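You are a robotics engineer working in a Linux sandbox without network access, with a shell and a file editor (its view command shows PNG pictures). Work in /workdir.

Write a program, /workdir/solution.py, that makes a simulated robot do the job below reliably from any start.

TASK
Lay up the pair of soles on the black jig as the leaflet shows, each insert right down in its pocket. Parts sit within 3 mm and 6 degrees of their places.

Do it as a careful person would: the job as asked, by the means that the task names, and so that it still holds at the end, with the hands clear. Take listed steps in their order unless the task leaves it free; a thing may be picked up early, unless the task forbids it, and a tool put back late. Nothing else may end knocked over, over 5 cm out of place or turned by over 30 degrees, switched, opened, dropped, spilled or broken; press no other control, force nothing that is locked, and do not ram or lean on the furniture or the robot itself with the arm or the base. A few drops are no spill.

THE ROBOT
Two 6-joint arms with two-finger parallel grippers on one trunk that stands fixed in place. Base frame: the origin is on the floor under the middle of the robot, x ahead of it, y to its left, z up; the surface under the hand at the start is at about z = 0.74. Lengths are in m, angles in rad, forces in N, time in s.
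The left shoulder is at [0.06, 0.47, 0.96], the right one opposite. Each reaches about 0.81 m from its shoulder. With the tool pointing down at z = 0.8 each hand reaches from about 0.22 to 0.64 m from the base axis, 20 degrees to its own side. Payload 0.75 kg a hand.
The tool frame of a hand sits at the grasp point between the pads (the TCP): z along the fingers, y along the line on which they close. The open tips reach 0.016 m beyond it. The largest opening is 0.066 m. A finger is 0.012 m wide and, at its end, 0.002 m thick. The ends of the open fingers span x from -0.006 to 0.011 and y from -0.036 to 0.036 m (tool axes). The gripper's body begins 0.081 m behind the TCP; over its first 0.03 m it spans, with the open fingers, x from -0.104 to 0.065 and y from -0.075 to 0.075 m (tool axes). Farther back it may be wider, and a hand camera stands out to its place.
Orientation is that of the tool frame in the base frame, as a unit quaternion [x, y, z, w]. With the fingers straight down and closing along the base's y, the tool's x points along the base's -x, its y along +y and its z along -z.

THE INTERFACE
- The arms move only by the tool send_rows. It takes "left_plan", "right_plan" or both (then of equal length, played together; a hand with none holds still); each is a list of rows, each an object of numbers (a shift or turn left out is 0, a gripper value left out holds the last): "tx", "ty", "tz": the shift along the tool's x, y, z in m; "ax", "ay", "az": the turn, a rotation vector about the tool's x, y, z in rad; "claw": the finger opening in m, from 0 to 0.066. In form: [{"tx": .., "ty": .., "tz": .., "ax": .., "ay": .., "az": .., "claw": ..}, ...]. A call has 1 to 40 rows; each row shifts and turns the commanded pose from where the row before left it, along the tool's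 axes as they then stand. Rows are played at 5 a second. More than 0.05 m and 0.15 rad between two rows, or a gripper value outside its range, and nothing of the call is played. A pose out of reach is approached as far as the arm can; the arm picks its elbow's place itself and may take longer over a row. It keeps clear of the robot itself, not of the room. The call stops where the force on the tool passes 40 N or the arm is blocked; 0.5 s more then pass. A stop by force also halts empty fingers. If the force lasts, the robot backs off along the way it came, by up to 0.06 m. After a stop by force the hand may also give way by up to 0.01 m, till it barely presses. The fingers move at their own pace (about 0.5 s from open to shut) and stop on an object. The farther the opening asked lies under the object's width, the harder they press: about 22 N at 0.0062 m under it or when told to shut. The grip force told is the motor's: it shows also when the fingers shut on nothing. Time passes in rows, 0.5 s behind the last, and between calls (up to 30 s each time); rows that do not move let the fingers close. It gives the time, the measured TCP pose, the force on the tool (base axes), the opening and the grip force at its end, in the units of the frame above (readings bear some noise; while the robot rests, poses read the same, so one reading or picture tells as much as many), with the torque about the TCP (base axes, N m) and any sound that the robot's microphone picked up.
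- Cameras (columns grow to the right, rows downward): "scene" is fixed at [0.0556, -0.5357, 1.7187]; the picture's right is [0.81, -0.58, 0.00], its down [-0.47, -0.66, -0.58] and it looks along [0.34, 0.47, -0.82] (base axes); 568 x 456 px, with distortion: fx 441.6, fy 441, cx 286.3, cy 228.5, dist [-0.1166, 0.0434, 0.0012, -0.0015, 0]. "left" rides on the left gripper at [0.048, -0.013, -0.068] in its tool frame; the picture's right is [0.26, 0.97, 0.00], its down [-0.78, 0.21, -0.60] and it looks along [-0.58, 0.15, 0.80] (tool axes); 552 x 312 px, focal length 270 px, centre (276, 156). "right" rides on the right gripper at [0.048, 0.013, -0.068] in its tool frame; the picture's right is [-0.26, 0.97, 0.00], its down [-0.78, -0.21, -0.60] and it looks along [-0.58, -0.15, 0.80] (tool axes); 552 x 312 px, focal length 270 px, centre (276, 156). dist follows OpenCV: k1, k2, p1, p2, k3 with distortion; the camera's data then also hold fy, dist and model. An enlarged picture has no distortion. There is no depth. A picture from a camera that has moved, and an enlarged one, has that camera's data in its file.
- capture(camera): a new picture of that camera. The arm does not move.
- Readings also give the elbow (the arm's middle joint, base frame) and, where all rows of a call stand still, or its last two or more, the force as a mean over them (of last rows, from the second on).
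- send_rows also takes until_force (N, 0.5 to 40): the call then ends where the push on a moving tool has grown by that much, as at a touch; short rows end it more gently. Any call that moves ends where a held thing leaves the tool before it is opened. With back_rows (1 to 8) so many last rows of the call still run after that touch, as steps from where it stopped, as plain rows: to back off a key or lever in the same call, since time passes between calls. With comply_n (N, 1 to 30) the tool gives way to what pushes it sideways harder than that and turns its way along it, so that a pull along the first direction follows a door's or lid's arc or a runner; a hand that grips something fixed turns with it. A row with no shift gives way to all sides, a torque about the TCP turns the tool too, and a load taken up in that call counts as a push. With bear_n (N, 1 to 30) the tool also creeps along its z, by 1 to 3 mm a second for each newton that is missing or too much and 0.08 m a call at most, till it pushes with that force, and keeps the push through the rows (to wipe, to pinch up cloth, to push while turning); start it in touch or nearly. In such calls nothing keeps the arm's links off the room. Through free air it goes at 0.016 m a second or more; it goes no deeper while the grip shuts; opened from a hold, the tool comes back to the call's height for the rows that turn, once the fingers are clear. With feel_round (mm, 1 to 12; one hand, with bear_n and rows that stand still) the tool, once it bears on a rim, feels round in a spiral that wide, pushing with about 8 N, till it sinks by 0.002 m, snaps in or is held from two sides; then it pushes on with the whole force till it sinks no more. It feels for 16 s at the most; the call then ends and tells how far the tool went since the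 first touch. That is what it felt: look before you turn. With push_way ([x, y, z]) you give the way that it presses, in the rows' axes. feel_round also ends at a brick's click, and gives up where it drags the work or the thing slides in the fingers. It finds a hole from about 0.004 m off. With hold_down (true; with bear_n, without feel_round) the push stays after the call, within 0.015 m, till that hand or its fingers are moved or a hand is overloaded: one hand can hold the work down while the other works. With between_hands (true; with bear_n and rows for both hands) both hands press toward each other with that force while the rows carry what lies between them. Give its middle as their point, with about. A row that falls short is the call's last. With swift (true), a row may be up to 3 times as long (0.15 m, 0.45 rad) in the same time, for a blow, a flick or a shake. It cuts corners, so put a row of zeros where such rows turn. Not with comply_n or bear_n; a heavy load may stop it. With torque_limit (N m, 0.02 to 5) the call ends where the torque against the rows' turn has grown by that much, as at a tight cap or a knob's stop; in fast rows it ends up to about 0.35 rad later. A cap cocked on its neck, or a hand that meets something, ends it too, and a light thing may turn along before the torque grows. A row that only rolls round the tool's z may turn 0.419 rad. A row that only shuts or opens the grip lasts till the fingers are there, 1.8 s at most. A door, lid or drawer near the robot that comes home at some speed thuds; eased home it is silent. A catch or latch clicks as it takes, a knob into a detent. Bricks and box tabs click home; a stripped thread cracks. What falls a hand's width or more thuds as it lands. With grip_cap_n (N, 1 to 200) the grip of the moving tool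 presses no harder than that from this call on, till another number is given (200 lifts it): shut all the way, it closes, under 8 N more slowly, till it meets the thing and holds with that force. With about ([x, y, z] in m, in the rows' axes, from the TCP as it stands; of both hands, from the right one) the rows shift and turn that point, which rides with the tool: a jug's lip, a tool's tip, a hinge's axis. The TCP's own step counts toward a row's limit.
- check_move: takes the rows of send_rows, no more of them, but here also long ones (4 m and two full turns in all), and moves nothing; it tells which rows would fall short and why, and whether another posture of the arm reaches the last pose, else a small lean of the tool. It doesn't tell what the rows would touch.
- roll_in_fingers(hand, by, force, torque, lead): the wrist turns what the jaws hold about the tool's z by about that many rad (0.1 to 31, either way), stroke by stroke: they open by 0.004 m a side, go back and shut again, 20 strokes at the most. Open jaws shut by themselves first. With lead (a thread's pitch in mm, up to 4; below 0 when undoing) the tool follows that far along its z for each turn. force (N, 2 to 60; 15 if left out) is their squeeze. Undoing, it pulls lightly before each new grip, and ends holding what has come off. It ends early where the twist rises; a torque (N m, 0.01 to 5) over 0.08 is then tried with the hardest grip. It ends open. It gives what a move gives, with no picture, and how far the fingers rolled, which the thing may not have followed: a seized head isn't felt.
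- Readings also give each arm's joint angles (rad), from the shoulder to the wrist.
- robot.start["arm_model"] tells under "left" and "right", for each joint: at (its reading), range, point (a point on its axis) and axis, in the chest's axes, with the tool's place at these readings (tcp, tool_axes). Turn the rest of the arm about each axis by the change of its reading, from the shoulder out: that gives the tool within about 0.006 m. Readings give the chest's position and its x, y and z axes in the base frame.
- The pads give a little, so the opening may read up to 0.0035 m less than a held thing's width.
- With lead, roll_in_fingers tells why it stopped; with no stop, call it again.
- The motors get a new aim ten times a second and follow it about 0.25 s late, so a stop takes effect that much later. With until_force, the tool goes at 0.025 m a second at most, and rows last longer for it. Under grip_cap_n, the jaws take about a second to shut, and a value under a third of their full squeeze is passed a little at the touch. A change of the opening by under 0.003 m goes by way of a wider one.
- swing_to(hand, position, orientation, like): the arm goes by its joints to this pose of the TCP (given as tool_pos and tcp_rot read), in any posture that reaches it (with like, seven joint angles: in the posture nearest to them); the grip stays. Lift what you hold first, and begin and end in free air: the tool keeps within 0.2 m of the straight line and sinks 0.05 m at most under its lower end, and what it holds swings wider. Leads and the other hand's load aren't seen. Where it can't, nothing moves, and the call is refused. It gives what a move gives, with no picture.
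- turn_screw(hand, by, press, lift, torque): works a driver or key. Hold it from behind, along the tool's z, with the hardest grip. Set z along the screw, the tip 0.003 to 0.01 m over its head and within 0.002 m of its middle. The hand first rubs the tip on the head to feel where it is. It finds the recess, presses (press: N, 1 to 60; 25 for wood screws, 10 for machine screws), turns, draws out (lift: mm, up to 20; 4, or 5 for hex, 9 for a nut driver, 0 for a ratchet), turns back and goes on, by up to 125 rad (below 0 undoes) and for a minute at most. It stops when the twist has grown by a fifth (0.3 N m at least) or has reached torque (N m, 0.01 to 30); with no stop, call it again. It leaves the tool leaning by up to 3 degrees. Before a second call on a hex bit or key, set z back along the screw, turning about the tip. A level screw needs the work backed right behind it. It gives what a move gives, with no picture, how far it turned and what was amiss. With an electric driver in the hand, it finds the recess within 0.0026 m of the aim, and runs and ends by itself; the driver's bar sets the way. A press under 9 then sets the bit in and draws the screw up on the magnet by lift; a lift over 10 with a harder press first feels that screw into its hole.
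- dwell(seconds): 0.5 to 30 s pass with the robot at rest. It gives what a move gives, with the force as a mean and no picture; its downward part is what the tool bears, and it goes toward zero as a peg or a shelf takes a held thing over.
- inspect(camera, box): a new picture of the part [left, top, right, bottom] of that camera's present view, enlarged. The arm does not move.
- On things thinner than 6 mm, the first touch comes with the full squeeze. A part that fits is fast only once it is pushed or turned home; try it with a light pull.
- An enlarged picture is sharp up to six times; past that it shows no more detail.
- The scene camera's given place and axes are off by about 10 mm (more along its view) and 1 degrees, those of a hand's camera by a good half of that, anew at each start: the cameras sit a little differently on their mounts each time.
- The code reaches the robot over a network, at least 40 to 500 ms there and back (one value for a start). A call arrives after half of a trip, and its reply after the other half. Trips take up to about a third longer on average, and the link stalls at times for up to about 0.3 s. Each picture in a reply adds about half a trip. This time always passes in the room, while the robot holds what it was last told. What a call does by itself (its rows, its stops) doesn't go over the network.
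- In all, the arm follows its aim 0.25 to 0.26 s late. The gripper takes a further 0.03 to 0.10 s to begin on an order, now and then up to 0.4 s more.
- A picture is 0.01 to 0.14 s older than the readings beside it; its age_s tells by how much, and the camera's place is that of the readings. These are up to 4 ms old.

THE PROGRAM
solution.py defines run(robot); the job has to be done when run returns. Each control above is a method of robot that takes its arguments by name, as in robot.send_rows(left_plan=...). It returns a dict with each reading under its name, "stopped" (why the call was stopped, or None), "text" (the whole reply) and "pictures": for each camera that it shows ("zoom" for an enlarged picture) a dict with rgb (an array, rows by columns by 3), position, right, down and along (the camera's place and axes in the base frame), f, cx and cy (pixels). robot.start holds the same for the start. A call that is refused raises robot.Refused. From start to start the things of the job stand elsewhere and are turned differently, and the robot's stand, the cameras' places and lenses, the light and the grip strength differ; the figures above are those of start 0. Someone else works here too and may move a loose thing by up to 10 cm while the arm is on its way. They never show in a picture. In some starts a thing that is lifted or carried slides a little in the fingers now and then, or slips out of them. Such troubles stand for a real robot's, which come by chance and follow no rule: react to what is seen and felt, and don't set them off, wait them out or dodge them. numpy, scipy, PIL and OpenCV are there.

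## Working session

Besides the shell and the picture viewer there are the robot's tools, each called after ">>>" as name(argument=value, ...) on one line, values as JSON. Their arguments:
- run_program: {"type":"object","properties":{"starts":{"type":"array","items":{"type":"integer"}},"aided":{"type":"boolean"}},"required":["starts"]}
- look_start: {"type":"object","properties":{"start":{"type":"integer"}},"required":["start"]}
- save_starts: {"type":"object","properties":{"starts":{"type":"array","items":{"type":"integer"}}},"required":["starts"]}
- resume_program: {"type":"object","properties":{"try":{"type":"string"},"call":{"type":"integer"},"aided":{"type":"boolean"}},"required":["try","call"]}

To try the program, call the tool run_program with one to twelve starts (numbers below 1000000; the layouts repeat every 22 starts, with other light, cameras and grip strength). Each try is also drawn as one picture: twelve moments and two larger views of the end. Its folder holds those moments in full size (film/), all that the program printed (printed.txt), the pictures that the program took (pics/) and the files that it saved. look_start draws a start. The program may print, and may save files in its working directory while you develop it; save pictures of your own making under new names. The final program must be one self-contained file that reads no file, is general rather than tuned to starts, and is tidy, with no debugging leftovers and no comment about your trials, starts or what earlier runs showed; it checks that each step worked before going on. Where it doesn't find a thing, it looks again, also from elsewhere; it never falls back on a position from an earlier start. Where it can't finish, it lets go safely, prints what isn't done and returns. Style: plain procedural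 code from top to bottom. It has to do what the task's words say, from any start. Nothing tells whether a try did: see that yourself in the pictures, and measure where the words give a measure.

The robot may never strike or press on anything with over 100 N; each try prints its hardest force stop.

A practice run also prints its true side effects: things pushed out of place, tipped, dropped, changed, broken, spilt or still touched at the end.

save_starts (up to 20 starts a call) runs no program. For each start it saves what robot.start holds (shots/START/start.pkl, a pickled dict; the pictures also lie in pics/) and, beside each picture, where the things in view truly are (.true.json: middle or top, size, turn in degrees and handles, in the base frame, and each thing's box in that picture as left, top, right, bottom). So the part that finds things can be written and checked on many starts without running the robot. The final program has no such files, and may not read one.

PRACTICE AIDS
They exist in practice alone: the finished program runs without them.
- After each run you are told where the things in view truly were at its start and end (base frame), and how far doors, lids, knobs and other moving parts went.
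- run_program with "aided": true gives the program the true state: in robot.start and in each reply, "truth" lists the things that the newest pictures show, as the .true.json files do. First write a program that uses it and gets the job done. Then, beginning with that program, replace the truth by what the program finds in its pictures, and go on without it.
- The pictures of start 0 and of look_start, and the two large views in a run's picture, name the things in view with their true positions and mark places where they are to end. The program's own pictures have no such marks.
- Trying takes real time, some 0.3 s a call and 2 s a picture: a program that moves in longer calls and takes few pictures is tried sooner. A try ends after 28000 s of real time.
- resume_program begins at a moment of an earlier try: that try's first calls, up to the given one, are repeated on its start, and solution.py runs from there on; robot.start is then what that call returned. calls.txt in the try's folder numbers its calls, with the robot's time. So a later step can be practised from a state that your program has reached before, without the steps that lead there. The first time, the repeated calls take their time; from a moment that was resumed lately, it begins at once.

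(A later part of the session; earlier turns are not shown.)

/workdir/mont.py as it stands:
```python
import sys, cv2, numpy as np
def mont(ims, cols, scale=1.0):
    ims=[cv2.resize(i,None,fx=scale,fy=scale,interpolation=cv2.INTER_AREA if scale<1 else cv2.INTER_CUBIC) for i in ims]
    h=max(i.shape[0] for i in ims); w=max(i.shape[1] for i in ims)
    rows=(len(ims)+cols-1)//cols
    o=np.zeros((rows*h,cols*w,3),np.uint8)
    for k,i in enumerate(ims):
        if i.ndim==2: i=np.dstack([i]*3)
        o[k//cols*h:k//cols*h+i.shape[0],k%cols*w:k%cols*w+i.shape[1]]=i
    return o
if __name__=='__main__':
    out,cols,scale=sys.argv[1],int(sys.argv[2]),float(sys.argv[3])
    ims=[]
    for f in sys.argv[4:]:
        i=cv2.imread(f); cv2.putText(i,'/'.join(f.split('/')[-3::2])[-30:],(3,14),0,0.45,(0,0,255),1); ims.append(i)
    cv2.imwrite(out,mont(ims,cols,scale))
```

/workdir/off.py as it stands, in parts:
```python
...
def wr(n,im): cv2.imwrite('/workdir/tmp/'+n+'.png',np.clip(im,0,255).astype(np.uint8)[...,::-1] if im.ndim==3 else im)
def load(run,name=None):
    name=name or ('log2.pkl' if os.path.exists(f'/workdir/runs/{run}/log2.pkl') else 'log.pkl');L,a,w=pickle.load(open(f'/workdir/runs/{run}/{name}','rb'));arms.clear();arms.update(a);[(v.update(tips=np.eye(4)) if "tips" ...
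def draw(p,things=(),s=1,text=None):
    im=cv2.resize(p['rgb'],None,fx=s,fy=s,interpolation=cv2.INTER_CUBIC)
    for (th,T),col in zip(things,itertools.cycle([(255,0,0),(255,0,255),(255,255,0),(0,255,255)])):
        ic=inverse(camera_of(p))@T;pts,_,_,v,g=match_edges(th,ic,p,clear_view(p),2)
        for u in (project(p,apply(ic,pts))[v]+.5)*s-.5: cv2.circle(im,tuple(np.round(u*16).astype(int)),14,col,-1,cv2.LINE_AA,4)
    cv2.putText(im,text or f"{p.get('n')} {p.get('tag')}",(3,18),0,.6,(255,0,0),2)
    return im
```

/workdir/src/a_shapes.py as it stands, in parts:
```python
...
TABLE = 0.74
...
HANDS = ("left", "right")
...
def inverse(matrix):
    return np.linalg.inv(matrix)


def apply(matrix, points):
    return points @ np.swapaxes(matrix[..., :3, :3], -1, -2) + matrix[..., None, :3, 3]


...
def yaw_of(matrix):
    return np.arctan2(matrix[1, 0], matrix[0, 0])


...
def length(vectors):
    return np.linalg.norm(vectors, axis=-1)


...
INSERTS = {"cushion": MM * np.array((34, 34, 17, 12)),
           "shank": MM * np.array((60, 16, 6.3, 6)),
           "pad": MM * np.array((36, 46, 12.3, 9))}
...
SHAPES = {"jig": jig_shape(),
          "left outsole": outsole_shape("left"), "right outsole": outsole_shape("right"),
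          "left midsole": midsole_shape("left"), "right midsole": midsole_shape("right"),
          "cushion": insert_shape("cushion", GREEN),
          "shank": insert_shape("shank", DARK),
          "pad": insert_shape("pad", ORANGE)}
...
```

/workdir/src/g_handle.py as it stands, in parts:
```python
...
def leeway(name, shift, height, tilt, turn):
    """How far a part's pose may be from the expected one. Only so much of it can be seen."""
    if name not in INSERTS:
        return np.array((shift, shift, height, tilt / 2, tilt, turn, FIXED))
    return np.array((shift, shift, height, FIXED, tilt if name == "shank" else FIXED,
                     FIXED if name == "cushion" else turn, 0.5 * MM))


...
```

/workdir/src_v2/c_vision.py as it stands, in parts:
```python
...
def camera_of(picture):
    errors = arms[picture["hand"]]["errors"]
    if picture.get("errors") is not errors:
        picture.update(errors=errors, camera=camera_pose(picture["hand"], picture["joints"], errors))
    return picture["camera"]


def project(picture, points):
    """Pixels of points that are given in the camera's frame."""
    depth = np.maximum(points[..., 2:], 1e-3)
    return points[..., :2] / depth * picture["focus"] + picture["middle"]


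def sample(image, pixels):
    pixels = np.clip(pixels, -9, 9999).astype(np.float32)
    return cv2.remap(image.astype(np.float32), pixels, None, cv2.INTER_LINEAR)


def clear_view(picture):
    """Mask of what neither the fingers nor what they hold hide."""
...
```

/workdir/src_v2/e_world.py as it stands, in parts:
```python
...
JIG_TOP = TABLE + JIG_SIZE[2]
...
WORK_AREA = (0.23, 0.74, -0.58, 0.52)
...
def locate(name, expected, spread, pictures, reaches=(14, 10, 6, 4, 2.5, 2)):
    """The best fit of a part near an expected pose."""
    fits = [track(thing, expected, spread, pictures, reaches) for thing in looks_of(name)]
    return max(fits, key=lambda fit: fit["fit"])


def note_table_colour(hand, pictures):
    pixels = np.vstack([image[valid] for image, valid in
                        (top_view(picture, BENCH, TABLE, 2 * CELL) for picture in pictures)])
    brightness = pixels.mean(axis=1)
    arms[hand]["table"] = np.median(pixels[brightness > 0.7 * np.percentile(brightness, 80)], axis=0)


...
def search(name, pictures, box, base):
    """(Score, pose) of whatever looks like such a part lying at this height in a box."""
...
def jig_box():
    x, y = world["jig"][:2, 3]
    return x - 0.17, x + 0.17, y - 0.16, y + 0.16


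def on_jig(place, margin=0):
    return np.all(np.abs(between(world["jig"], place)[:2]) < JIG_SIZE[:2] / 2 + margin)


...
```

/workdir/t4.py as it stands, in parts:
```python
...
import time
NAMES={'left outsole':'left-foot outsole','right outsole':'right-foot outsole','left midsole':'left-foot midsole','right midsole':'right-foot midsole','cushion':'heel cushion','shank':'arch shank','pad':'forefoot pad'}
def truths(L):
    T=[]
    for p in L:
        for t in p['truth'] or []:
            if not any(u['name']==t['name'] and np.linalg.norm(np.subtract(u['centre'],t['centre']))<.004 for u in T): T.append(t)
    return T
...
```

View /workdir/tmp/a.png

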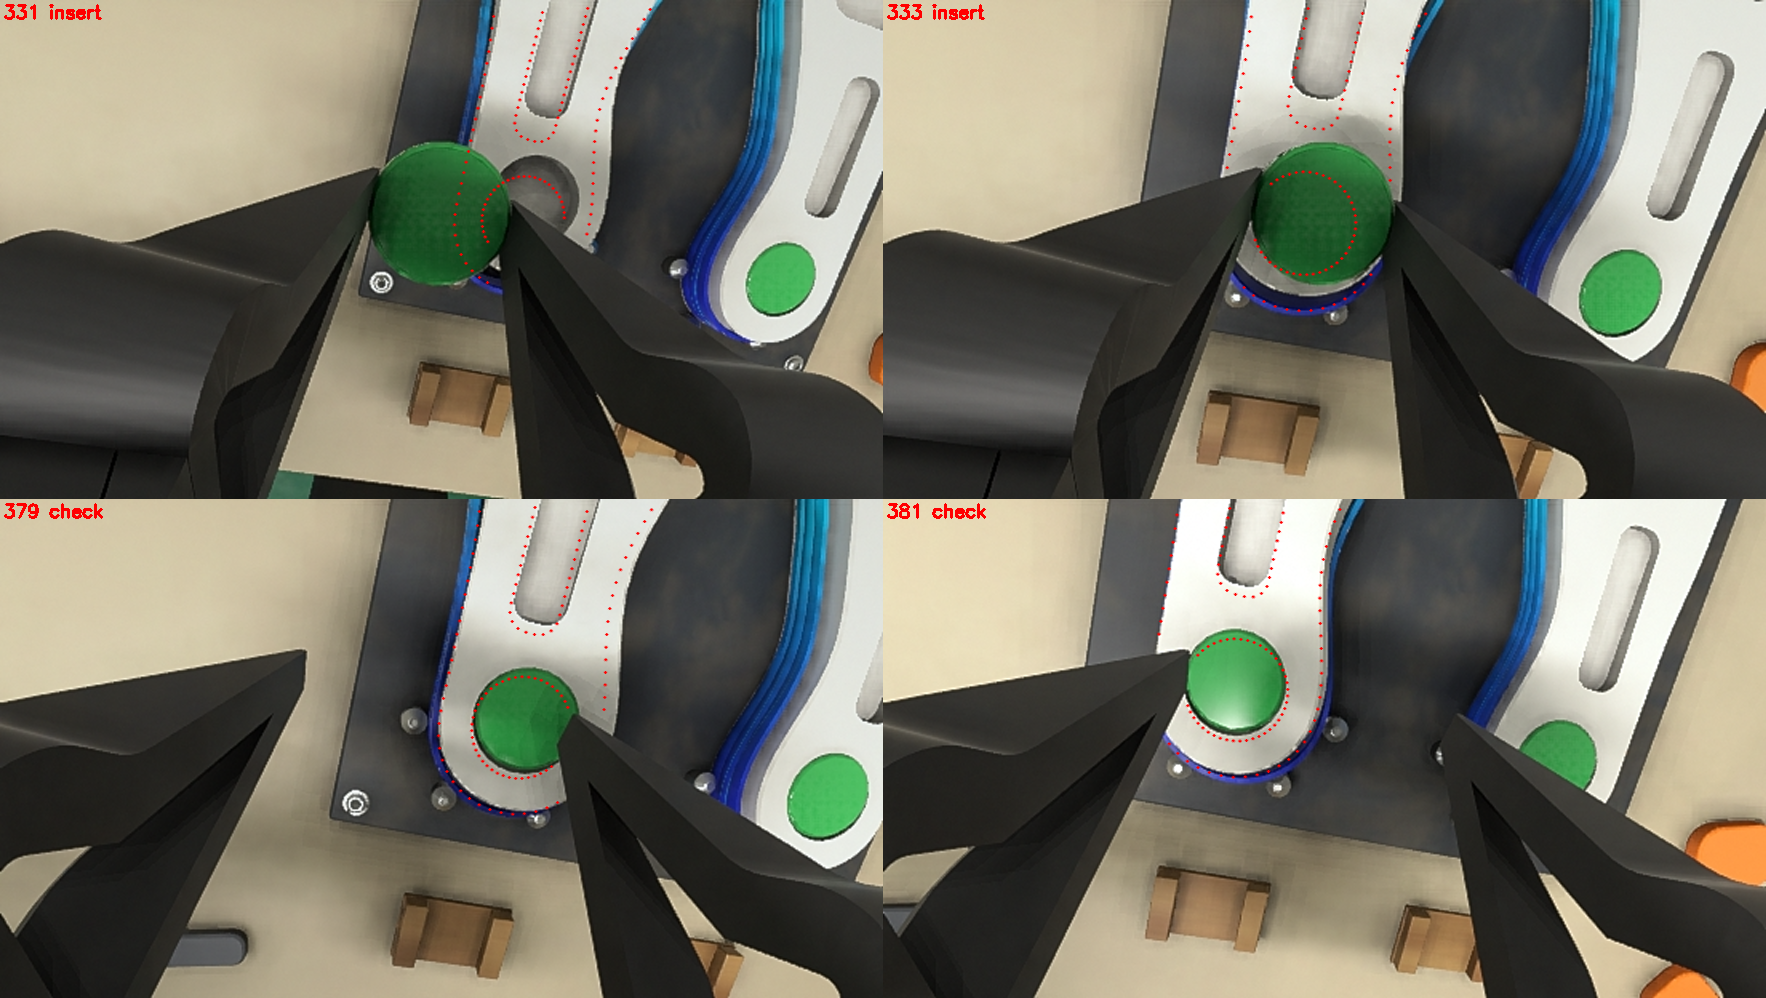

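```bash
cd /workdir && cat > t19.py <<'EOF'
from off import *
for run,lo,hi in (('017_start0',225,350),('021_start0',0,900)):
  L=load(run);last=None
  for p in L:
    if lo<=p['n']<=hi:
        t=[t for t in p['truth'] if t['name']=='left-foot midsole']
        if t:
            s=(t[0]['centre'],t[0]['yaw'],t[0]['tilt'])
            if s!=last: print(run,p['n'],p['tag'],p['hand'],s)
            last=s
EOF
python t19.py; grep -n -A22 "CHECKPOINT 228" runs/017_start0/notes.txt | cut -c1-200; grep -B12 "CHECKPOINT 286" runs/017_start0/notes.txt | cut -c1-200
```

```text
017_start0 226 check right ([0.531, -0.276, 0.752], -165.0, 0)
017_start0 242 lay right ([0.534, -0.255, 0.802], -15.0, 1)
017_start0 251 take far right ([0.532, -0.259, 0.752], -15.0, 0)
017_start0 272 insert right ([0.483, -0.069, 0.841], 0.0, 0)
017_start0 274 insert right ([0.492, 0.012, 0.812], -1.0, 1)
017_start0 284 check right ([0.482, 0.012, 0.768], 0.0, 0)
017_start0 343 check left ([0.482, 0.011, 0.768], 0.0, 0)
021_start0 288 take far right ([0.49, 0.013, 0.778], 0.0, 4)
021_start0 339 insert left ([0.49, 0.013, 0.778], 0.0, 5)
021_start0 346 insert left ([0.49, 0.013, 0.778], 0.0, 3)
021_start0 352 insert left ([0.49, 0.013, 0.778], 0.0, 4)
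021_start0 358 insert left ([0.489, 0.013, 0.777], 0.0, 5)
021_start0 364 insert left ([0.489, 0.014, 0.778], 0.0, 6)
021_start0 379 check left ([0.485, 0.011, 0.776], -1.0, 12)
021_start0 401 check left ([0.484, 0.012, 0.777], 0.0, 11)
021_start0 422 check left ([0.483, 0.012, 0.778], 1.0, 11)
021_start0 443 check left ([0.482, 0.01, 0.772], 0.0, 3)
021_start0 507 check left ([0.482, 0.01, 0.768], 0.0, 0)
021_start0 611 check right ([0.482, 0.011, 0.768], 0.0, 0)
021_start0 734 take far left ([0.482, 0.009, 0.768], 0.0, 0)
021_start0 767 insert left ([0.482, 0.01, 0.768], 1.0, 0)
021_start0 784 check left ([0.481, 0.011, 0.768], 1.0, 0)
91:436.8 CHECKPOINT 228 left midsole
92-436.8 plan left midsole right cost 5.1 take 0.0 lean 0.10 False [ 0.53 -0.26  0.74] -0.26
93-441.1   look left midsole 1 fit 1.00 seen 0.38 wider 0.00 [  0.5061  -1.089    0.7356   5.029  -14.8256  -6.0764] z 0.7407
94-443.3   look left midsole 2 fit 1.00 seen 0.88 wider -0.00 [-0.3629 -0.1552 -0.5183 -0.2276  8.2794 -3.6649] z 0.7402
95-452.4   gripped [-1.0357 -0.0656 -0.2667] [-1.1372 -0.2629 -0.4676] width 50.3 of 49.2
96-461.2   held fit 0.83 seen 0.51 wider -0.00 [-0.2116  0.5907  0.4027  6.7277 -3.5247 -4.6963]
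97-468.1   laid [ 0.5469 -0.5855  0.5868 -2.9646 -0.8491 -6.5649]
98-470.9 plan left midsole right cost 0.1 take 0.0 lean 0.52 True [0.4816 0.0082 0.7557] -0.02
99-473.5   look left midsole 1 fit 0.99 seen 0.71 wider -0.00 [ 1.5001 -0.5949 -0.2877  0.8935 -4.3365  0.4478] z 0.7397
100-475.9   look left midsole 2 fit 1.00 seen 1.29 wider -0.00 [-0.2678  0.3045 -0.3472  3.181   3.5303  0.685 ] z 0.7394
101-482.6   blocked [2.4277 2.874  1.2692]
102-484.7 plan left midsole right cost 1.3 take 1.0 lean 0.61 True [0.4816 0.0082 0.7557] -0.02
103-486.7   look left midsole 1 fit 0.99 seen 0.75 wider -0.00 [ 0.1524 -0.0371  0.3944  2.4584 -4.9469 -0.7327] z 0.7398
104-489.1   look left midsole 2 fit 1.00 seen 1.35 wider -0.00 [0.0059 0.0744 0.0327 3.9908 2.1124 0.8223] z 0.7398
105-497.0   gripped [-0.652  -2.5823 -1.469 ] [ 0.4737 -1.035  -1.2491] width 49.7 of 49.2
106-501.8   held fit 0.89 seen 0.36 wider -0.00 [ -0.1555   0.6529   0.4776  22.4026 -11.8804  16.6937]
107-501.8   seat fit 1.00 seen 0.21 [ 0.6384  1.3612  0.0511  0.0471 -0.1656  0.7089]
108-504.9   held fit 0.91 seen 0.36 wider -0.00 [ 0.0687 -0.0666  0.1709  2.1262 -4.809  -1.5796]
109-504.9   seat fit 0.91 seen 0.24 [ 0.0044 -0.0623  0.0509  0.0573 -0.1508  0.4924]
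110-509.2   over [-0.7447  0.6994 15.822   4.0986  3.0526 -1.4681]
111-511.0   in [-0.481   1.0732  4.5918  0.8511 -2.173   0.9316] depth 2.3
112-512.2   in [-0.1868  1.9235  4.5746  1.5493 -6.7658  5.1828] depth 2.3
113-513.4   in [ -0.0302   1.9393   4.3271   3.4148 -10.8039   5.5039] depth 2.3
489.1   look left midsole 2 fit 1.00 seen 1.35 wider -0.00 [0.0059 0.0744 0.0327 3.9908 2.1124 0.8223] z 0.7398
497.0   gripped [-0.652  -2.5823 -1.469 ] [ 0.4737 -1.035  -1.2491] width 49.7 of 49.2
501.8   held fit 0.89 seen 0.36 wider -0.00 [ -0.1555   0.6529   0.4776  22.4026 -11.8804  16.6937]
501.8   seat fit 1.00 seen 0.21 [ 0.6384  1.3612  0.0511  0.0471 -0.1656  0.7089]
504.9   held fit 0.91 seen 0.36 wider -0.00 [ 0.0687 -0.0666  0.1709  2.1262 -4.809  -1.5796]
504.9   seat fit 0.91 seen 0.24 [ 0.0044 -0.0623  0.0509  0.0573 -0.1508  0.4924]
509.2   over [-0.7447  0.6994 15.822   4.0986  3.0526 -1.4681]
511.0   in [-0.481   1.0732  4.5918  0.8511 -2.173   0.9316] depth 2.3
512.2   in [-0.1868  1.9235  4.5746  1.5493 -6.7658  5.1828] depth 2.3
513.4   in [ -0.0302   1.9393   4.3271   3.4148 -10.8039   5.5039] depth 2.3
520.8   look left midsole 2 fit 1.00 seen 1.52 wider 0.00 [  1.1487   0.6151  -0.0017  33.9718 -13.222    4.7733] z 0.7558
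520.8   CHECK left midsole left side 1.3 up -2.1 2.0 {'centre': [0.482, 0.012, 0.768], 'yaw': 0.0, 'tilt': 0, 'foot_top_z': [0.756, 0.779]}
520.8 CHECKPOINT 286 right cushion
```

```bash
cd /workdir && ls runs/ runs/021_start0 runs/021_start0/film; sed -n '280,292p' runs/021_start0/calls.txt | cut -c1-150; sed -n '280,292p' runs/017_start0/calls.txt | cut -c1-150; for r in 018 019 020; do head -3 runs/${r}_start*/notes.txt | cut -c1-150; done
```

```text
runs/:
002_start0
003_start0
004_start0
005_start0
005_start4
006_start0
006_start4
006_start6
006_start7
007_start10
008_start0
008_start10
008_start4
009_start0
009_start1
009_start10
009_start2
009_start3
009_start5
009_start8
009_start9
010_start0
010_start3
011_start0
012_start0
013_start0
014_start0
015_start0
016_start0
016_start4
017_start0
017_start1
017_start3
018_start1
019_start1
020_start1
020_start3
021_start0

runs/021_start0:
calls.txt
film
film.png
log.pkl
notes.txt
pics
printed.txt
solution.py
state286.pkl
state317.pkl
state445.pkl
state476.pkl
state525.pkl
state581.pkl

runs/021_start0/film:
00_0s.png
01_47s.png
02_95s.png
03_150s.png
04_242s.png
05_342s.png
06_422s.png
07_583s.png
08_798s.png
09_992s.png
10_1160s.png
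11_1303s.png
280 512.6 s send_rows
281 514.7 s send_rows
282 516.7 s send_rows
283 518.3 s send_rows
284 518.4 s capture
285 520.4 s send_rows
286 520.5 s capture
287 523.4 s send_rows
288 523.5 s capture
289 525.9 s send_rows
290 526.0 s capture
291 527.2 s send_rows
292 528.7 s send_rows
280 513.4 s send_rows
281 515.0 s send_rows
282 517.1 s send_rows
283 518.7 s send_rows
284 518.7 s capture
285 520.8 s send_rows
286 520.9 s capture
287 523.9 s send_rows
288 524.0 s capture
289 526.1 s send_rows
290 526.2 s capture
291 527.4 s send_rows
292 529.0 s send_rows
985.5 plan left outsole right cost 5.6 take 0.0 lean 0.52 False [ 0.56 -0.26  0.74] -0.52
983.2   look left outsole 1 fit 0.69 seen 0.58 wider -0.00 [  2.5686  -1.7747   4.6259  21.0976   7.087  -17.8287] z 0.7579
986.4   look left outsole 2 fit 0.53 seen 1.20 wider -0.00 [-2.1737  1.9047 -4.493  59.4655 47.4369 11.5505] z 0.7534
985.5 CHECKPOINT 493 right shank
985.5 plan shank right cost 0.0 take 0.0 lean 0.42 True [ 0.4606 -0.1128  0.7693] 0.02
985.4   look shank 1 fit 1.00 seen 1.00 wider -0.21 [ 2.2722 -1.3503 -1.6511  0.      1.927   1.5986] z 0.7383
==> runs/020_start1/notes.txt <==
16.8 left 0.45 0.01 0.42 method 0
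22.1   0 [  2.7  -1.0   8.2] [  2.7  -1.0   8.2] rot [ -7.1  -1.1   4.6] then [  2.1  -0.8   5.7] lag [ -3.7   6.1  16.8   7.3 -15.0  -7.8]
27.4   1 [ -0.1  -0.7  -1.1] [ -0.1  -0.7  -1.1] rot [ -7.1  -1.1   4.6] then [ -0.2  -0.5  -2.0] lag [ -2.8   3.0  19.1   7.2 -14.5  -6.9]

==> runs/020_start3/notes.txt <==
16.1 left 0.45 0.01 0.42 method 0
20.9   0 [  1.3  -2.9   5.1] [  1.3  -2.9   5.1] rot [-10.6  -1.1   1.8] then [  0.8  -2.3   5.6] lag [ -0.5   1.1  15.5   7.2  -6.4  -3.9]
25.5   1 [  0.2   1.4   0.2] [  0.2   1.4   0.2] rot [ -9.1   0.9   4.2] then [  0.0   1.8   1.7] lag [ -2.3   4.1  11.2   8.4  -7.4  -4.3]
```

View /workdir/runs/021_start0/film.png

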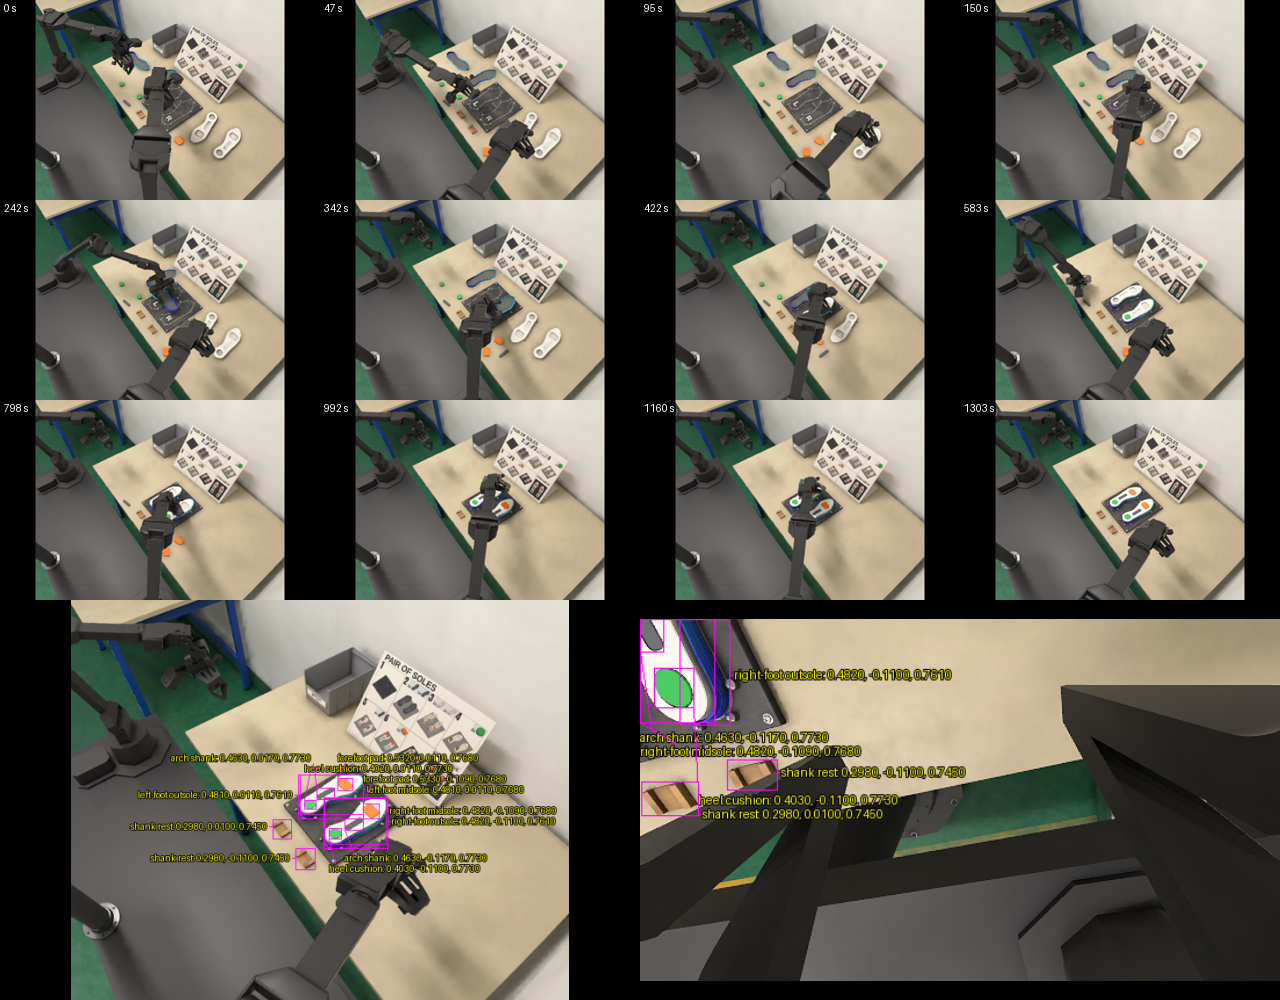

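```bash
cd /workdir && ls runs/021_start0/pics | sed -n '1,200p' | tr '\n' ' ' | cut -c1-3000; diff <(head -286 runs/021_start0/calls.txt) <(head -286 runs/017_start0/calls.txt) | head -8
```

```text
324_right.json 324_right.png 327_right.json 327_right.png 329_right.json 329_right.png 338_right.json 338_right.png 340_right.json 340_right.png 355_right.json 355_right.png 357_right.json 357_right.png 360_left.json 360_left.png 362_left.json 362_left.png 372_left.json 372_left.png 374_left.json 374_left.png 380_left.json 380_left.png 387_left.json 387_left.png 394_left.json 394_left.png 400_left.json 400_left.png 406_left.json 406_left.png 422_left.json 422_left.png 424_left.json 424_left.png 445_left.json 445_left.png 447_left.json 447_left.png 466_left.json 466_left.png 469_left.json 469_left.png 488_left.json 488_left.png 490_left.json 490_left.png 494_right.json 494_right.png 496_right.json 496_right.png 505_right.json 505_right.png 507_right.json 507_right.png 521_right.json 521_right.png 523_right.json 523_right.png 526_left.json 526_left.png 528_left.json 528_left.png 537_left.json 537_left.png 539_left.json 539_left.png 555_left.json 555_left.png 557_left.json 557_left.png 571_left.json 571_left.png 573_left.json 573_left.png 577_right.json 577_right.png 579_right.json 579_right.png 588_right.json 588_right.png 590_right.json 590_right.png 596_right.json 596_right.png 602_right.json 602_right.png 609_right.json 609_right.png 615_right.json 615_right.png 629_right.json 629_right.png 631_right.json 631_right.png 633_right.json 633_right.png 635_right.json 635_right.png 645_right.json 645_right.png 647_right.json 647_right.png 662_right.json 662_right.png 664_right.json 664_right.png 681_right.json 681_right.png 684_right.json 684_right.png 699_right.json 699_right.png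 701_right.json 701_right.png 721_right.json 721_right.png 723_right.json 723_right.png 741_right.json 741_right.png 743_right.json 743_right.png 759_right.json 759_right.png 761_right.json 761_right.png 774_left.json 774_left.png 776_left.json 776_left.png 788_left.json 788_left.png 790_left.json 790_left.png 804_right.json 804_right.png 806_right.json 806_right.png 809_left.json 809_left.png 811_left.json 811_left.png 822_left.json 822_left.png 824_left.json 824_left.png 840_left.json 840_left.png 842_left.json 842_left.png 
2,4c2,4
< 2 12.6 s send_rows
< 3 16.9 s send_rows
< 4 17.0 s capture
---
> 2 12.7 s send_rows
> 3 17.0 s send_rows
> 4 17.1 s capture
```

```bash
cd /workdir && cat t15.py && time python t15.py 2>&1 | tail -70 | cut -c1-200
```

```text
from off import *
from t4 import truths,NAMES
import time
for s in map(int,sys.argv[1:]):
    L=load(f'009_start{s}');P=[p for p in L if p['tag']=='survey'];T=truths(L);t0=time.time()
    for h in HANDS: note_table_colour(h,[p for p in P if p['hand']==h])
    world["parts"] = [{"name": name, "pose": None, "last seen": None, "failed": [], "ghosts": []} for name in list(SHAPES)[1:] + list(INSERTS)]
    for part in world["parts"]:
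        part["pose"] = likeliest(part, L if part["name"] == "shank" else P, WORK_AREA)
        d=min(np.linalg.norm(part['pose'][:2,3]-u['centre'][:2]) for u in T if u['name']==NAMES[part['name']]) if part['pose'] is not None else 9
        if d>.02: print('   WRONG',d)
    print(s,time.time()-t0)
real	0m2.298s
user	0m1.632s
sys	0m0.375s
```

```bash
cd /workdir && cat > t20.py <<'EOF'
from off import *
from t4 import truths,NAMES
import time
for s in map(int,sys.argv[1:]):
    L=load(f'009_start{s}');P=[p for p in L if p['tag']=='survey'];T=truths(L);t0=time.time()
    for h in HANDS: note_table_colour(h,[p for p in P if p['hand']==h])
    for name in INSERTS:
        pics=L if name=='shank' else P
        found=[e for e in search(name,pics,WORK_AREA,TABLE) if not on_jig(e[1])]+[e for e in search(name,pics,jig_box(),JIG_TOP) if on_jig(e[1])]
        found.sort(key=lambda e:-e[0]);out=[]
        for sc,pl in found[:6]:
            U=[u for u in T if u['name']==NAMES[name]];u=min(U,key=lambda u:np.linalg.norm(pl[:2,3]-u['centre'][:2]));d=np.linalg.norm(pl[:2,3]-u['centre'][:2])
            near=sorted(pics,key=lambda p:length(project(p,apply(inverse(camera_of(p)),pl[None,:3,3]))[0]-(276,90))/270+ 5*length(camera_of(p)[:3,3]-pl[:3,3]))[:4]
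            fits=[locate(name,pl,leeway(name,0.005,0.002,0.2,0.2),[p],(6,4,3)) for p in near]
            f=sorted([f['fit']*min(1,f['seen']/0.7) for f in fits])
            out.append(f"{'*' if d<.02 else ' '}{sc:.2f}/{f[-1]:.2f},{f[-2]:.2f}"+(f"(t{u['tilt']})" if d<.02 and u['tilt'] else ''))
        print(s,name.ljust(8),'  '.join(out))
    print(time.time()-t0)
EOF
python t20.py 0 1 2 3 5 8 9 10 2>&1 | cut -c1-200
```

```text
0 cushion  *0.87/1.00,1.00  *0.81/1.00,1.00   0.36/0.00,0.00   0.30/0.29,0.25   0.25/0.00,0.00   0.25/0.00,0.00
0 shank    *0.80/1.00,1.00  *0.73/0.30,0.27   0.48/0.33,0.00   0.48/0.52,0.48   0.46/0.35,0.29   0.45/0.27,0.18
0 pad      *0.94/1.00,1.00  *0.81/1.00,1.00   0.36/0.00,0.00   0.30/0.00,0.00   0.29/0.00,0.00   0.28/0.00,0.00
9.724205493927002
1 cushion  *0.92/1.00,1.00  *0.91/1.00,1.00   0.27/0.00,0.00   0.26/0.00,0.00   0.24/0.00,0.00   0.23/0.00,0.00
1 shank    *0.85/1.00,0.90  *0.65/1.00,1.00   0.51/0.46,0.18   0.46/0.42,0.38   0.45/0.83,0.65   0.44/0.33,0.31
1 pad      *0.76/1.00,1.00  *0.75/1.00,1.00   0.38/0.03,0.00   0.36/0.00,0.00   0.30/0.00,0.00   0.29/0.00,0.00
8.631736993789673
2 cushion  *0.86/1.00,1.00  *0.86/1.00,0.89   0.26/0.00,0.00   0.25/0.00,0.00   0.24/0.00,0.00   0.24/0.00,0.00
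2 shank    *0.87/1.00,0.92  *0.75/0.71,0.48  *0.61/0.85,0.51   0.48/0.51,0.03   0.46/0.50,0.43   0.44/0.35,0.33
2 pad      *0.95/1.00,1.00  *0.94/1.00,0.00   0.32/0.03,0.00   0.29/0.00,0.00   0.28/0.00,0.00   0.28/0.00,0.00
9.71052360534668
3 cushion  *0.87/1.00,1.00  *0.79/1.00,1.00   0.34/0.00,0.00   0.27/0.00,0.00   0.26/0.00,0.00   0.23/0.00,0.00
3 shank    *0.82/1.00,1.00   0.55/0.67,0.23  *0.52/1.00,0.74(t21)   0.51/0.48,0.38   0.50/0.48,0.44   0.50/0.48,0.31
3 pad      *0.95/1.00,1.00  *0.87/1.00,0.90   0.32/0.06,0.00   0.29/0.00,0.00   0.25/0.15,0.00   0.25/0.00,0.00
8.599758863449097
5 cushion  *0.89/1.00,1.00  *0.76/1.00,0.95   0.32/0.03,0.03   0.30/0.27,0.23   0.29/0.45,0.27   0.26/0.00,0.00
5 shank    *0.78/1.00,1.00  *0.64/1.00,1.00   0.50/0.52,0.46   0.48/0.46,0.44   0.45/0.71,0.29   0.44/0.31,0.12
5 pad      *0.61/1.00,1.00  *0.42/1.00,1.00   0.39/0.15,0.00   0.30/0.00,0.00   0.30/0.00,0.00   0.27/0.00,0.00
7.976844310760498
8 cushion  *0.88/1.00,1.00  *0.78/1.00,1.00   0.35/0.00,0.00   0.33/0.00,0.00   0.29/0.27,0.00   0.28/0.27,0.00
8 shank    *0.65/1.00,1.00  *0.63/1.00,0.68   0.49/0.35,0.31   0.49/0.48,0.44   0.46/0.46,0.40   0.46/0.48,0.26
8 pad      *0.75/1.00,1.00  *0.67/1.00,0.00   0.40/0.00,0.00   0.37/0.03,0.03   0.30/0.00,0.00   0.29/0.00,0.00
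9.21321702003479
9 cushion  *0.88/1.00,1.00  *0.87/1.00,1.00   0.30/0.35,0.18   0.25/0.00,0.00   0.24/0.00,0.00   0.22/0.21,0.00
9 shank    *0.73/1.00,1.00  *0.64/0.83,0.59(t24)   0.50/0.44,0.00   0.50/0.36,0.21   0.48/0.39,0.36   0.42/0.29,0.25
9 pad      *0.96/1.00,1.00  *0.93/1.00,1.00   0.26/0.00,0.00   0.25/0.00,0.00   0.24/0.03,0.00   0.23/0.03,0.00
9.382212400436401
10 cushion  *0.91/1.00,1.00  *0.83/1.00,0.68   0.35/0.00,0.00   0.25/0.00,0.00   0.25/0.00,0.00   0.24/0.00,0.00
10 shank    *0.57/1.00,1.00  *0.51/1.00,1.00(t3)   0.49/0.33,0.27   0.49/0.48,0.15   0.47/0.38,0.33   0.46/0.42,0.21
10 pad      *0.93/1.00,1.00  *0.92/1.00,1.00   0.36/0.00,0.00   0.33/0.00,0.00   0.30/0.00,0.00   0.25/0.00,0.00
10.270061016082764
```

```bash
cd /workdir && cat > t21.py <<'EOF'
from off import *
from t4 import truths,NAMES
rows=[]
for s in (0,2):
    L=load(f'009_start{s}');P=[p for p in L if p['tag']=='survey'];T=truths(L)
    for h in HANDS: note_table_colour(h,[p for p in P if p['hand']==h])
    name='shank';pics=L
    found=[e for e in search(name,pics,jig_box(),JIG_TOP) if on_jig(e[1])]
    found.sort(key=lambda e:-e[0])
    print([(round(a,2),b[:3,3],yaw_of(b)) for a,b in found[:2]],[(u['centre'],u['yaw']) for u in T if u['name']=='arch shank'])
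    pl=found[0][1];crops=[];fs=[]
    for p in pics:
        f=locate(name,pl,leeway(name,0.005,0.002,0.2,0.2),[p],(6,4,3))
        if f['seen']>.7:
            u=project(p,apply(inverse(camera_of(p)),pl[None,:3,3]))[0]
            im=draw(p,[(SHAPES['shank'],f['pose'])],s=2,text=' ')
            c=cv2.getRectSubPix(im,(220,220),tuple(2*u));cv2.putText(c,f"{p['n']} {f['fit']:.2f}",(3,18),0,.6,(255,0,0),2);crops.append(c);fs.append(round(f['fit'],2))
    print(fs)
    crops=(crops+[0*crops[0]]*16)[:16];rows+=[np.hstack(crops[:8]),np.hstack(crops[8:])]
wr('a',np.vstack(rows))
EOF
python t21.py 2>&1 | cut -c1-400
```

```text
[(np.float64(0.8), array([ 0.4906, -0.068 ,  0.752 ]), np.float64(1.5707963267948963)), (np.float64(0.46), array([0.3646, 0.048 , 0.752 ]), np.float64(1.0995574287564276))] [([0.49, -0.068, 0.755], 89.0), ([0.272, 0.129, 0.743], 101.0)]
[np.float64(1.0), np.float64(0.94), np.float64(1.0), np.float64(0.98), np.float64(0.98), np.float64(0.98), np.float64(0.98), np.float64(1.0), np.float64(1.0), np.float64(1.0), np.float64(0.96), np.float64(1.0), np.float64(1.0), np.float64(1.0), np.float64(0.98), np.float64(0.98), np.float64(1.0), np.float64(1.0), np.float64(0.98)]
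[(np.float64(0.75), array([0.5704, 0.073 , 0.752 ]), np.float64(0.15707963267948966)), (np.float64(0.44), array([0.4124, 0.049 , 0.752 ]), np.float64(1.0995574287564276))] [([0.568, 0.07, 0.755], -170.0), ([0.344, -0.246, 0.743], 0.0)]
[np.float64(1.0), np.float64(1.0), np.float64(0.94), np.float64(0.76), np.float64(0.85), np.float64(0.94), np.float64(0.96), np.float64(0.85), np.float64(0.94), np.float64(0.81)]
```

View /workdir/tmp/a.png

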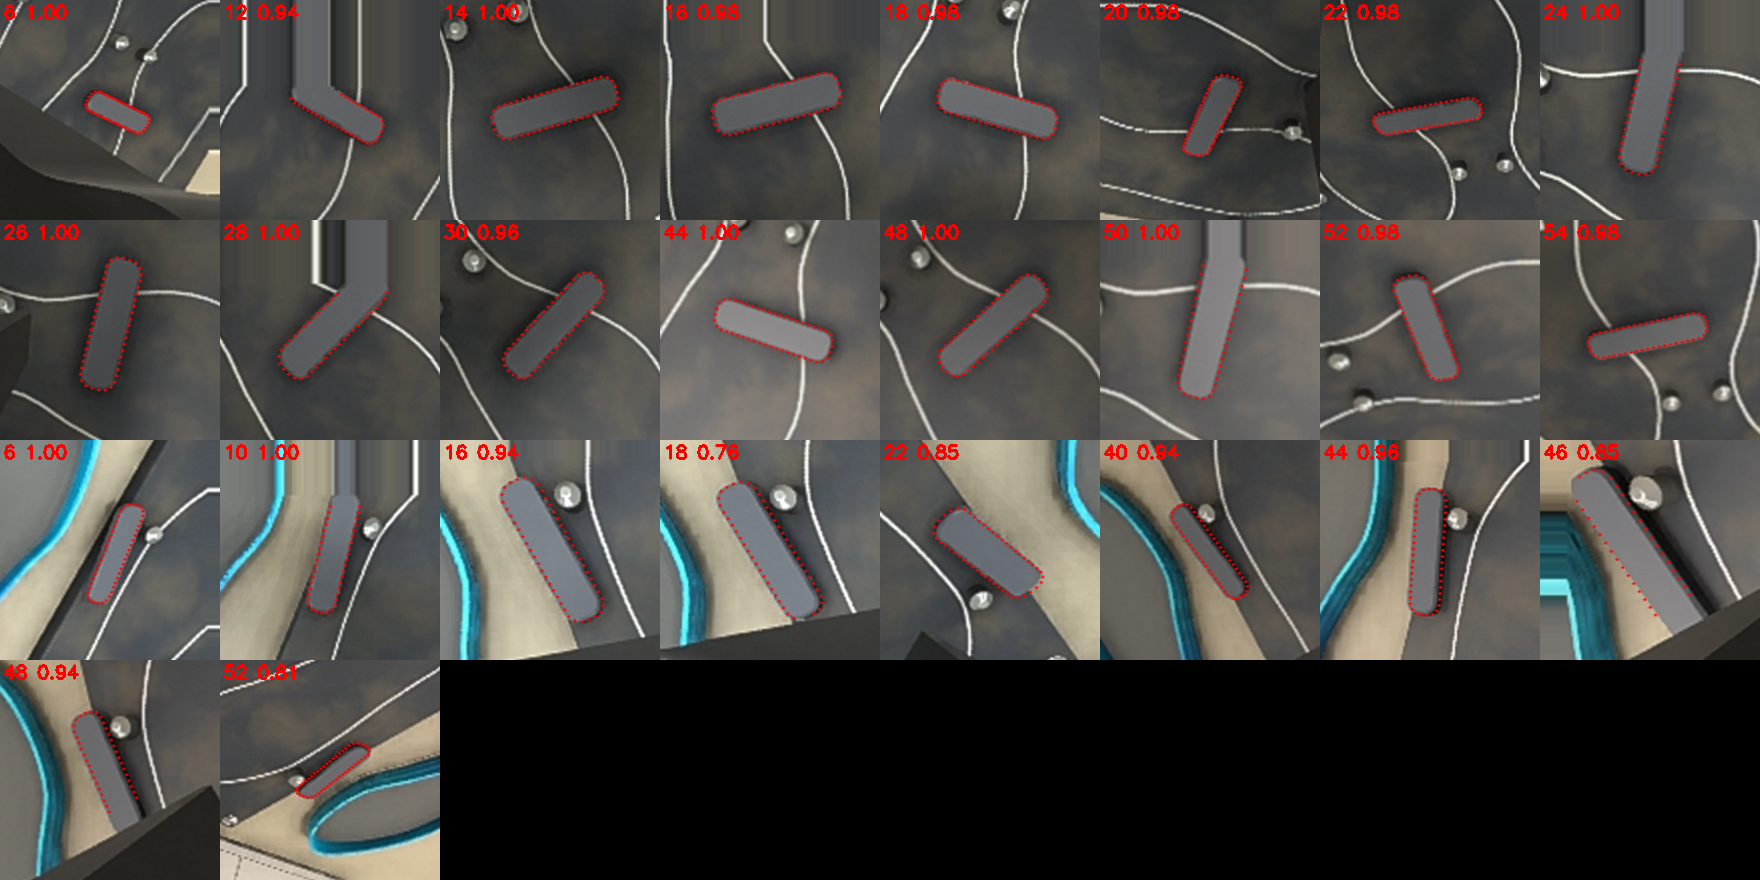

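```bash
cd /workdir && cat > t20.py <<'EOF'
from off import *
from t4 import truths,NAMES
import time
for s in map(int,sys.argv[1:]):
    L=load(f'009_start{s}');P=[p for p in L if p['tag']=='survey'];T=truths(L);t0=time.time()
    for h in HANDS: note_table_colour(h,[p for p in P if p['hand']==h])
    for name in ['shank']:
        pics=L if name=='shank' else P
        found=[e for e in search(name,pics,WORK_AREA,TABLE) if not on_jig(e[1])]+[e for e in search(name,pics,jig_box(),JIG_TOP) if on_jig(e[1])]
        found.sort(key=lambda e:-e[0]);out=[]
        for sc,pl in found[:8]:
            U=[u for u in T if u['name']==NAMES[name]];u=min(U,key=lambda u:np.linalg.norm(pl[:2,3]-u['centre'][:2]));d=np.linalg.norm(pl[:2,3]-u['centre'][:2])
            near=[p for p in pics if sample(clear_view(p),project(p,apply(inverse(camera_of(p)),pl[None,:3,3]))[None])[0,0]>.5]
            fits=[locate(name,pl,leeway(name,0.005,0.002,0.2,0.2),[p],(6,4,3)) for p in near]
            f=[f['fit'] for f in fits if f['seen']>.6] or [0]
            out.append(f"{'*' if d<.02 else ' '}{sc:.2f}/{np.median(f):.2f}({len(f)})"+(f"(t{u['tilt']})" if d<.02 and u['tilt'] else ''))
        print(s,name.ljust(8),' '.join(out))
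    print(time.time()-t0)
EOF
python t20.py 0 1 2 3 5 8 9 10 2>&1 | cut -c1-200
```

```text
0 shank    *0.80/1.00(20) *0.73/1.00(5)  0.48/0.49(2)  0.48/0.48(3)  0.46/0.33(13)  0.45/0.29(10)  0.44/0.33(2)  0.44/0.52(15)
9.556177377700806
1 shank    *0.85/0.98(5) *0.65/0.98(19)  0.51/0.45(4)  0.46/0.43(6)  0.45/0.85(5)  0.44/0.31(14)  0.43/0.49(4)  0.43/0.37(10)
10.130513429641724
2 shank    *0.87/0.95(8) *0.75/0.94(11) *0.61/0.73(11)  0.48/0.51(8)  0.46/0.44(8)  0.44/0.38(14)  0.44/0.47(3)  0.43/0.41(2)
9.640267133712769
3 shank    *0.82/0.98(22)  0.55/0.45(2) *0.52/0.89(9)(t21)  0.51/0.50(5)  0.50/0.45(4)  0.50/0.48(5)  0.46/0.27(14)  0.44/0.21(5)
9.31916356086731
5 shank    *0.78/0.96(9) *0.64/1.00(16)  0.50/0.42(10)  0.48/0.46(11)  0.45/0.37(3)  0.44/0.45(2)  0.44/0.32(12)  0.40/0.39(6)
8.266101121902466
8 shank    *0.65/1.00(18) *0.63/0.95(4)  0.49/0.38(17)  0.49/0.46(6)  0.46/0.43(6)  0.46/0.45(4)  0.44/0.46(13)  0.44/0.36(3)
8.632615089416504
9 shank    *0.73/1.00(18) *0.64/0.63(8)(t24)  0.50/0.54(2)  0.50/0.44(7)  0.48/0.49(8)  0.42/0.29(16)  0.40/0.23(9)  0.37/0.25(2)
8.09182095527649
10 shank    *0.57/0.98(16) *0.51/0.70(11)(t3)  0.49/0.34(14)  0.49/0.44(6)  0.47/0.38(5)  0.46/0.46(8)  0.44/0.27(2)  0.40/0.43(10)
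7.923660039901733
```

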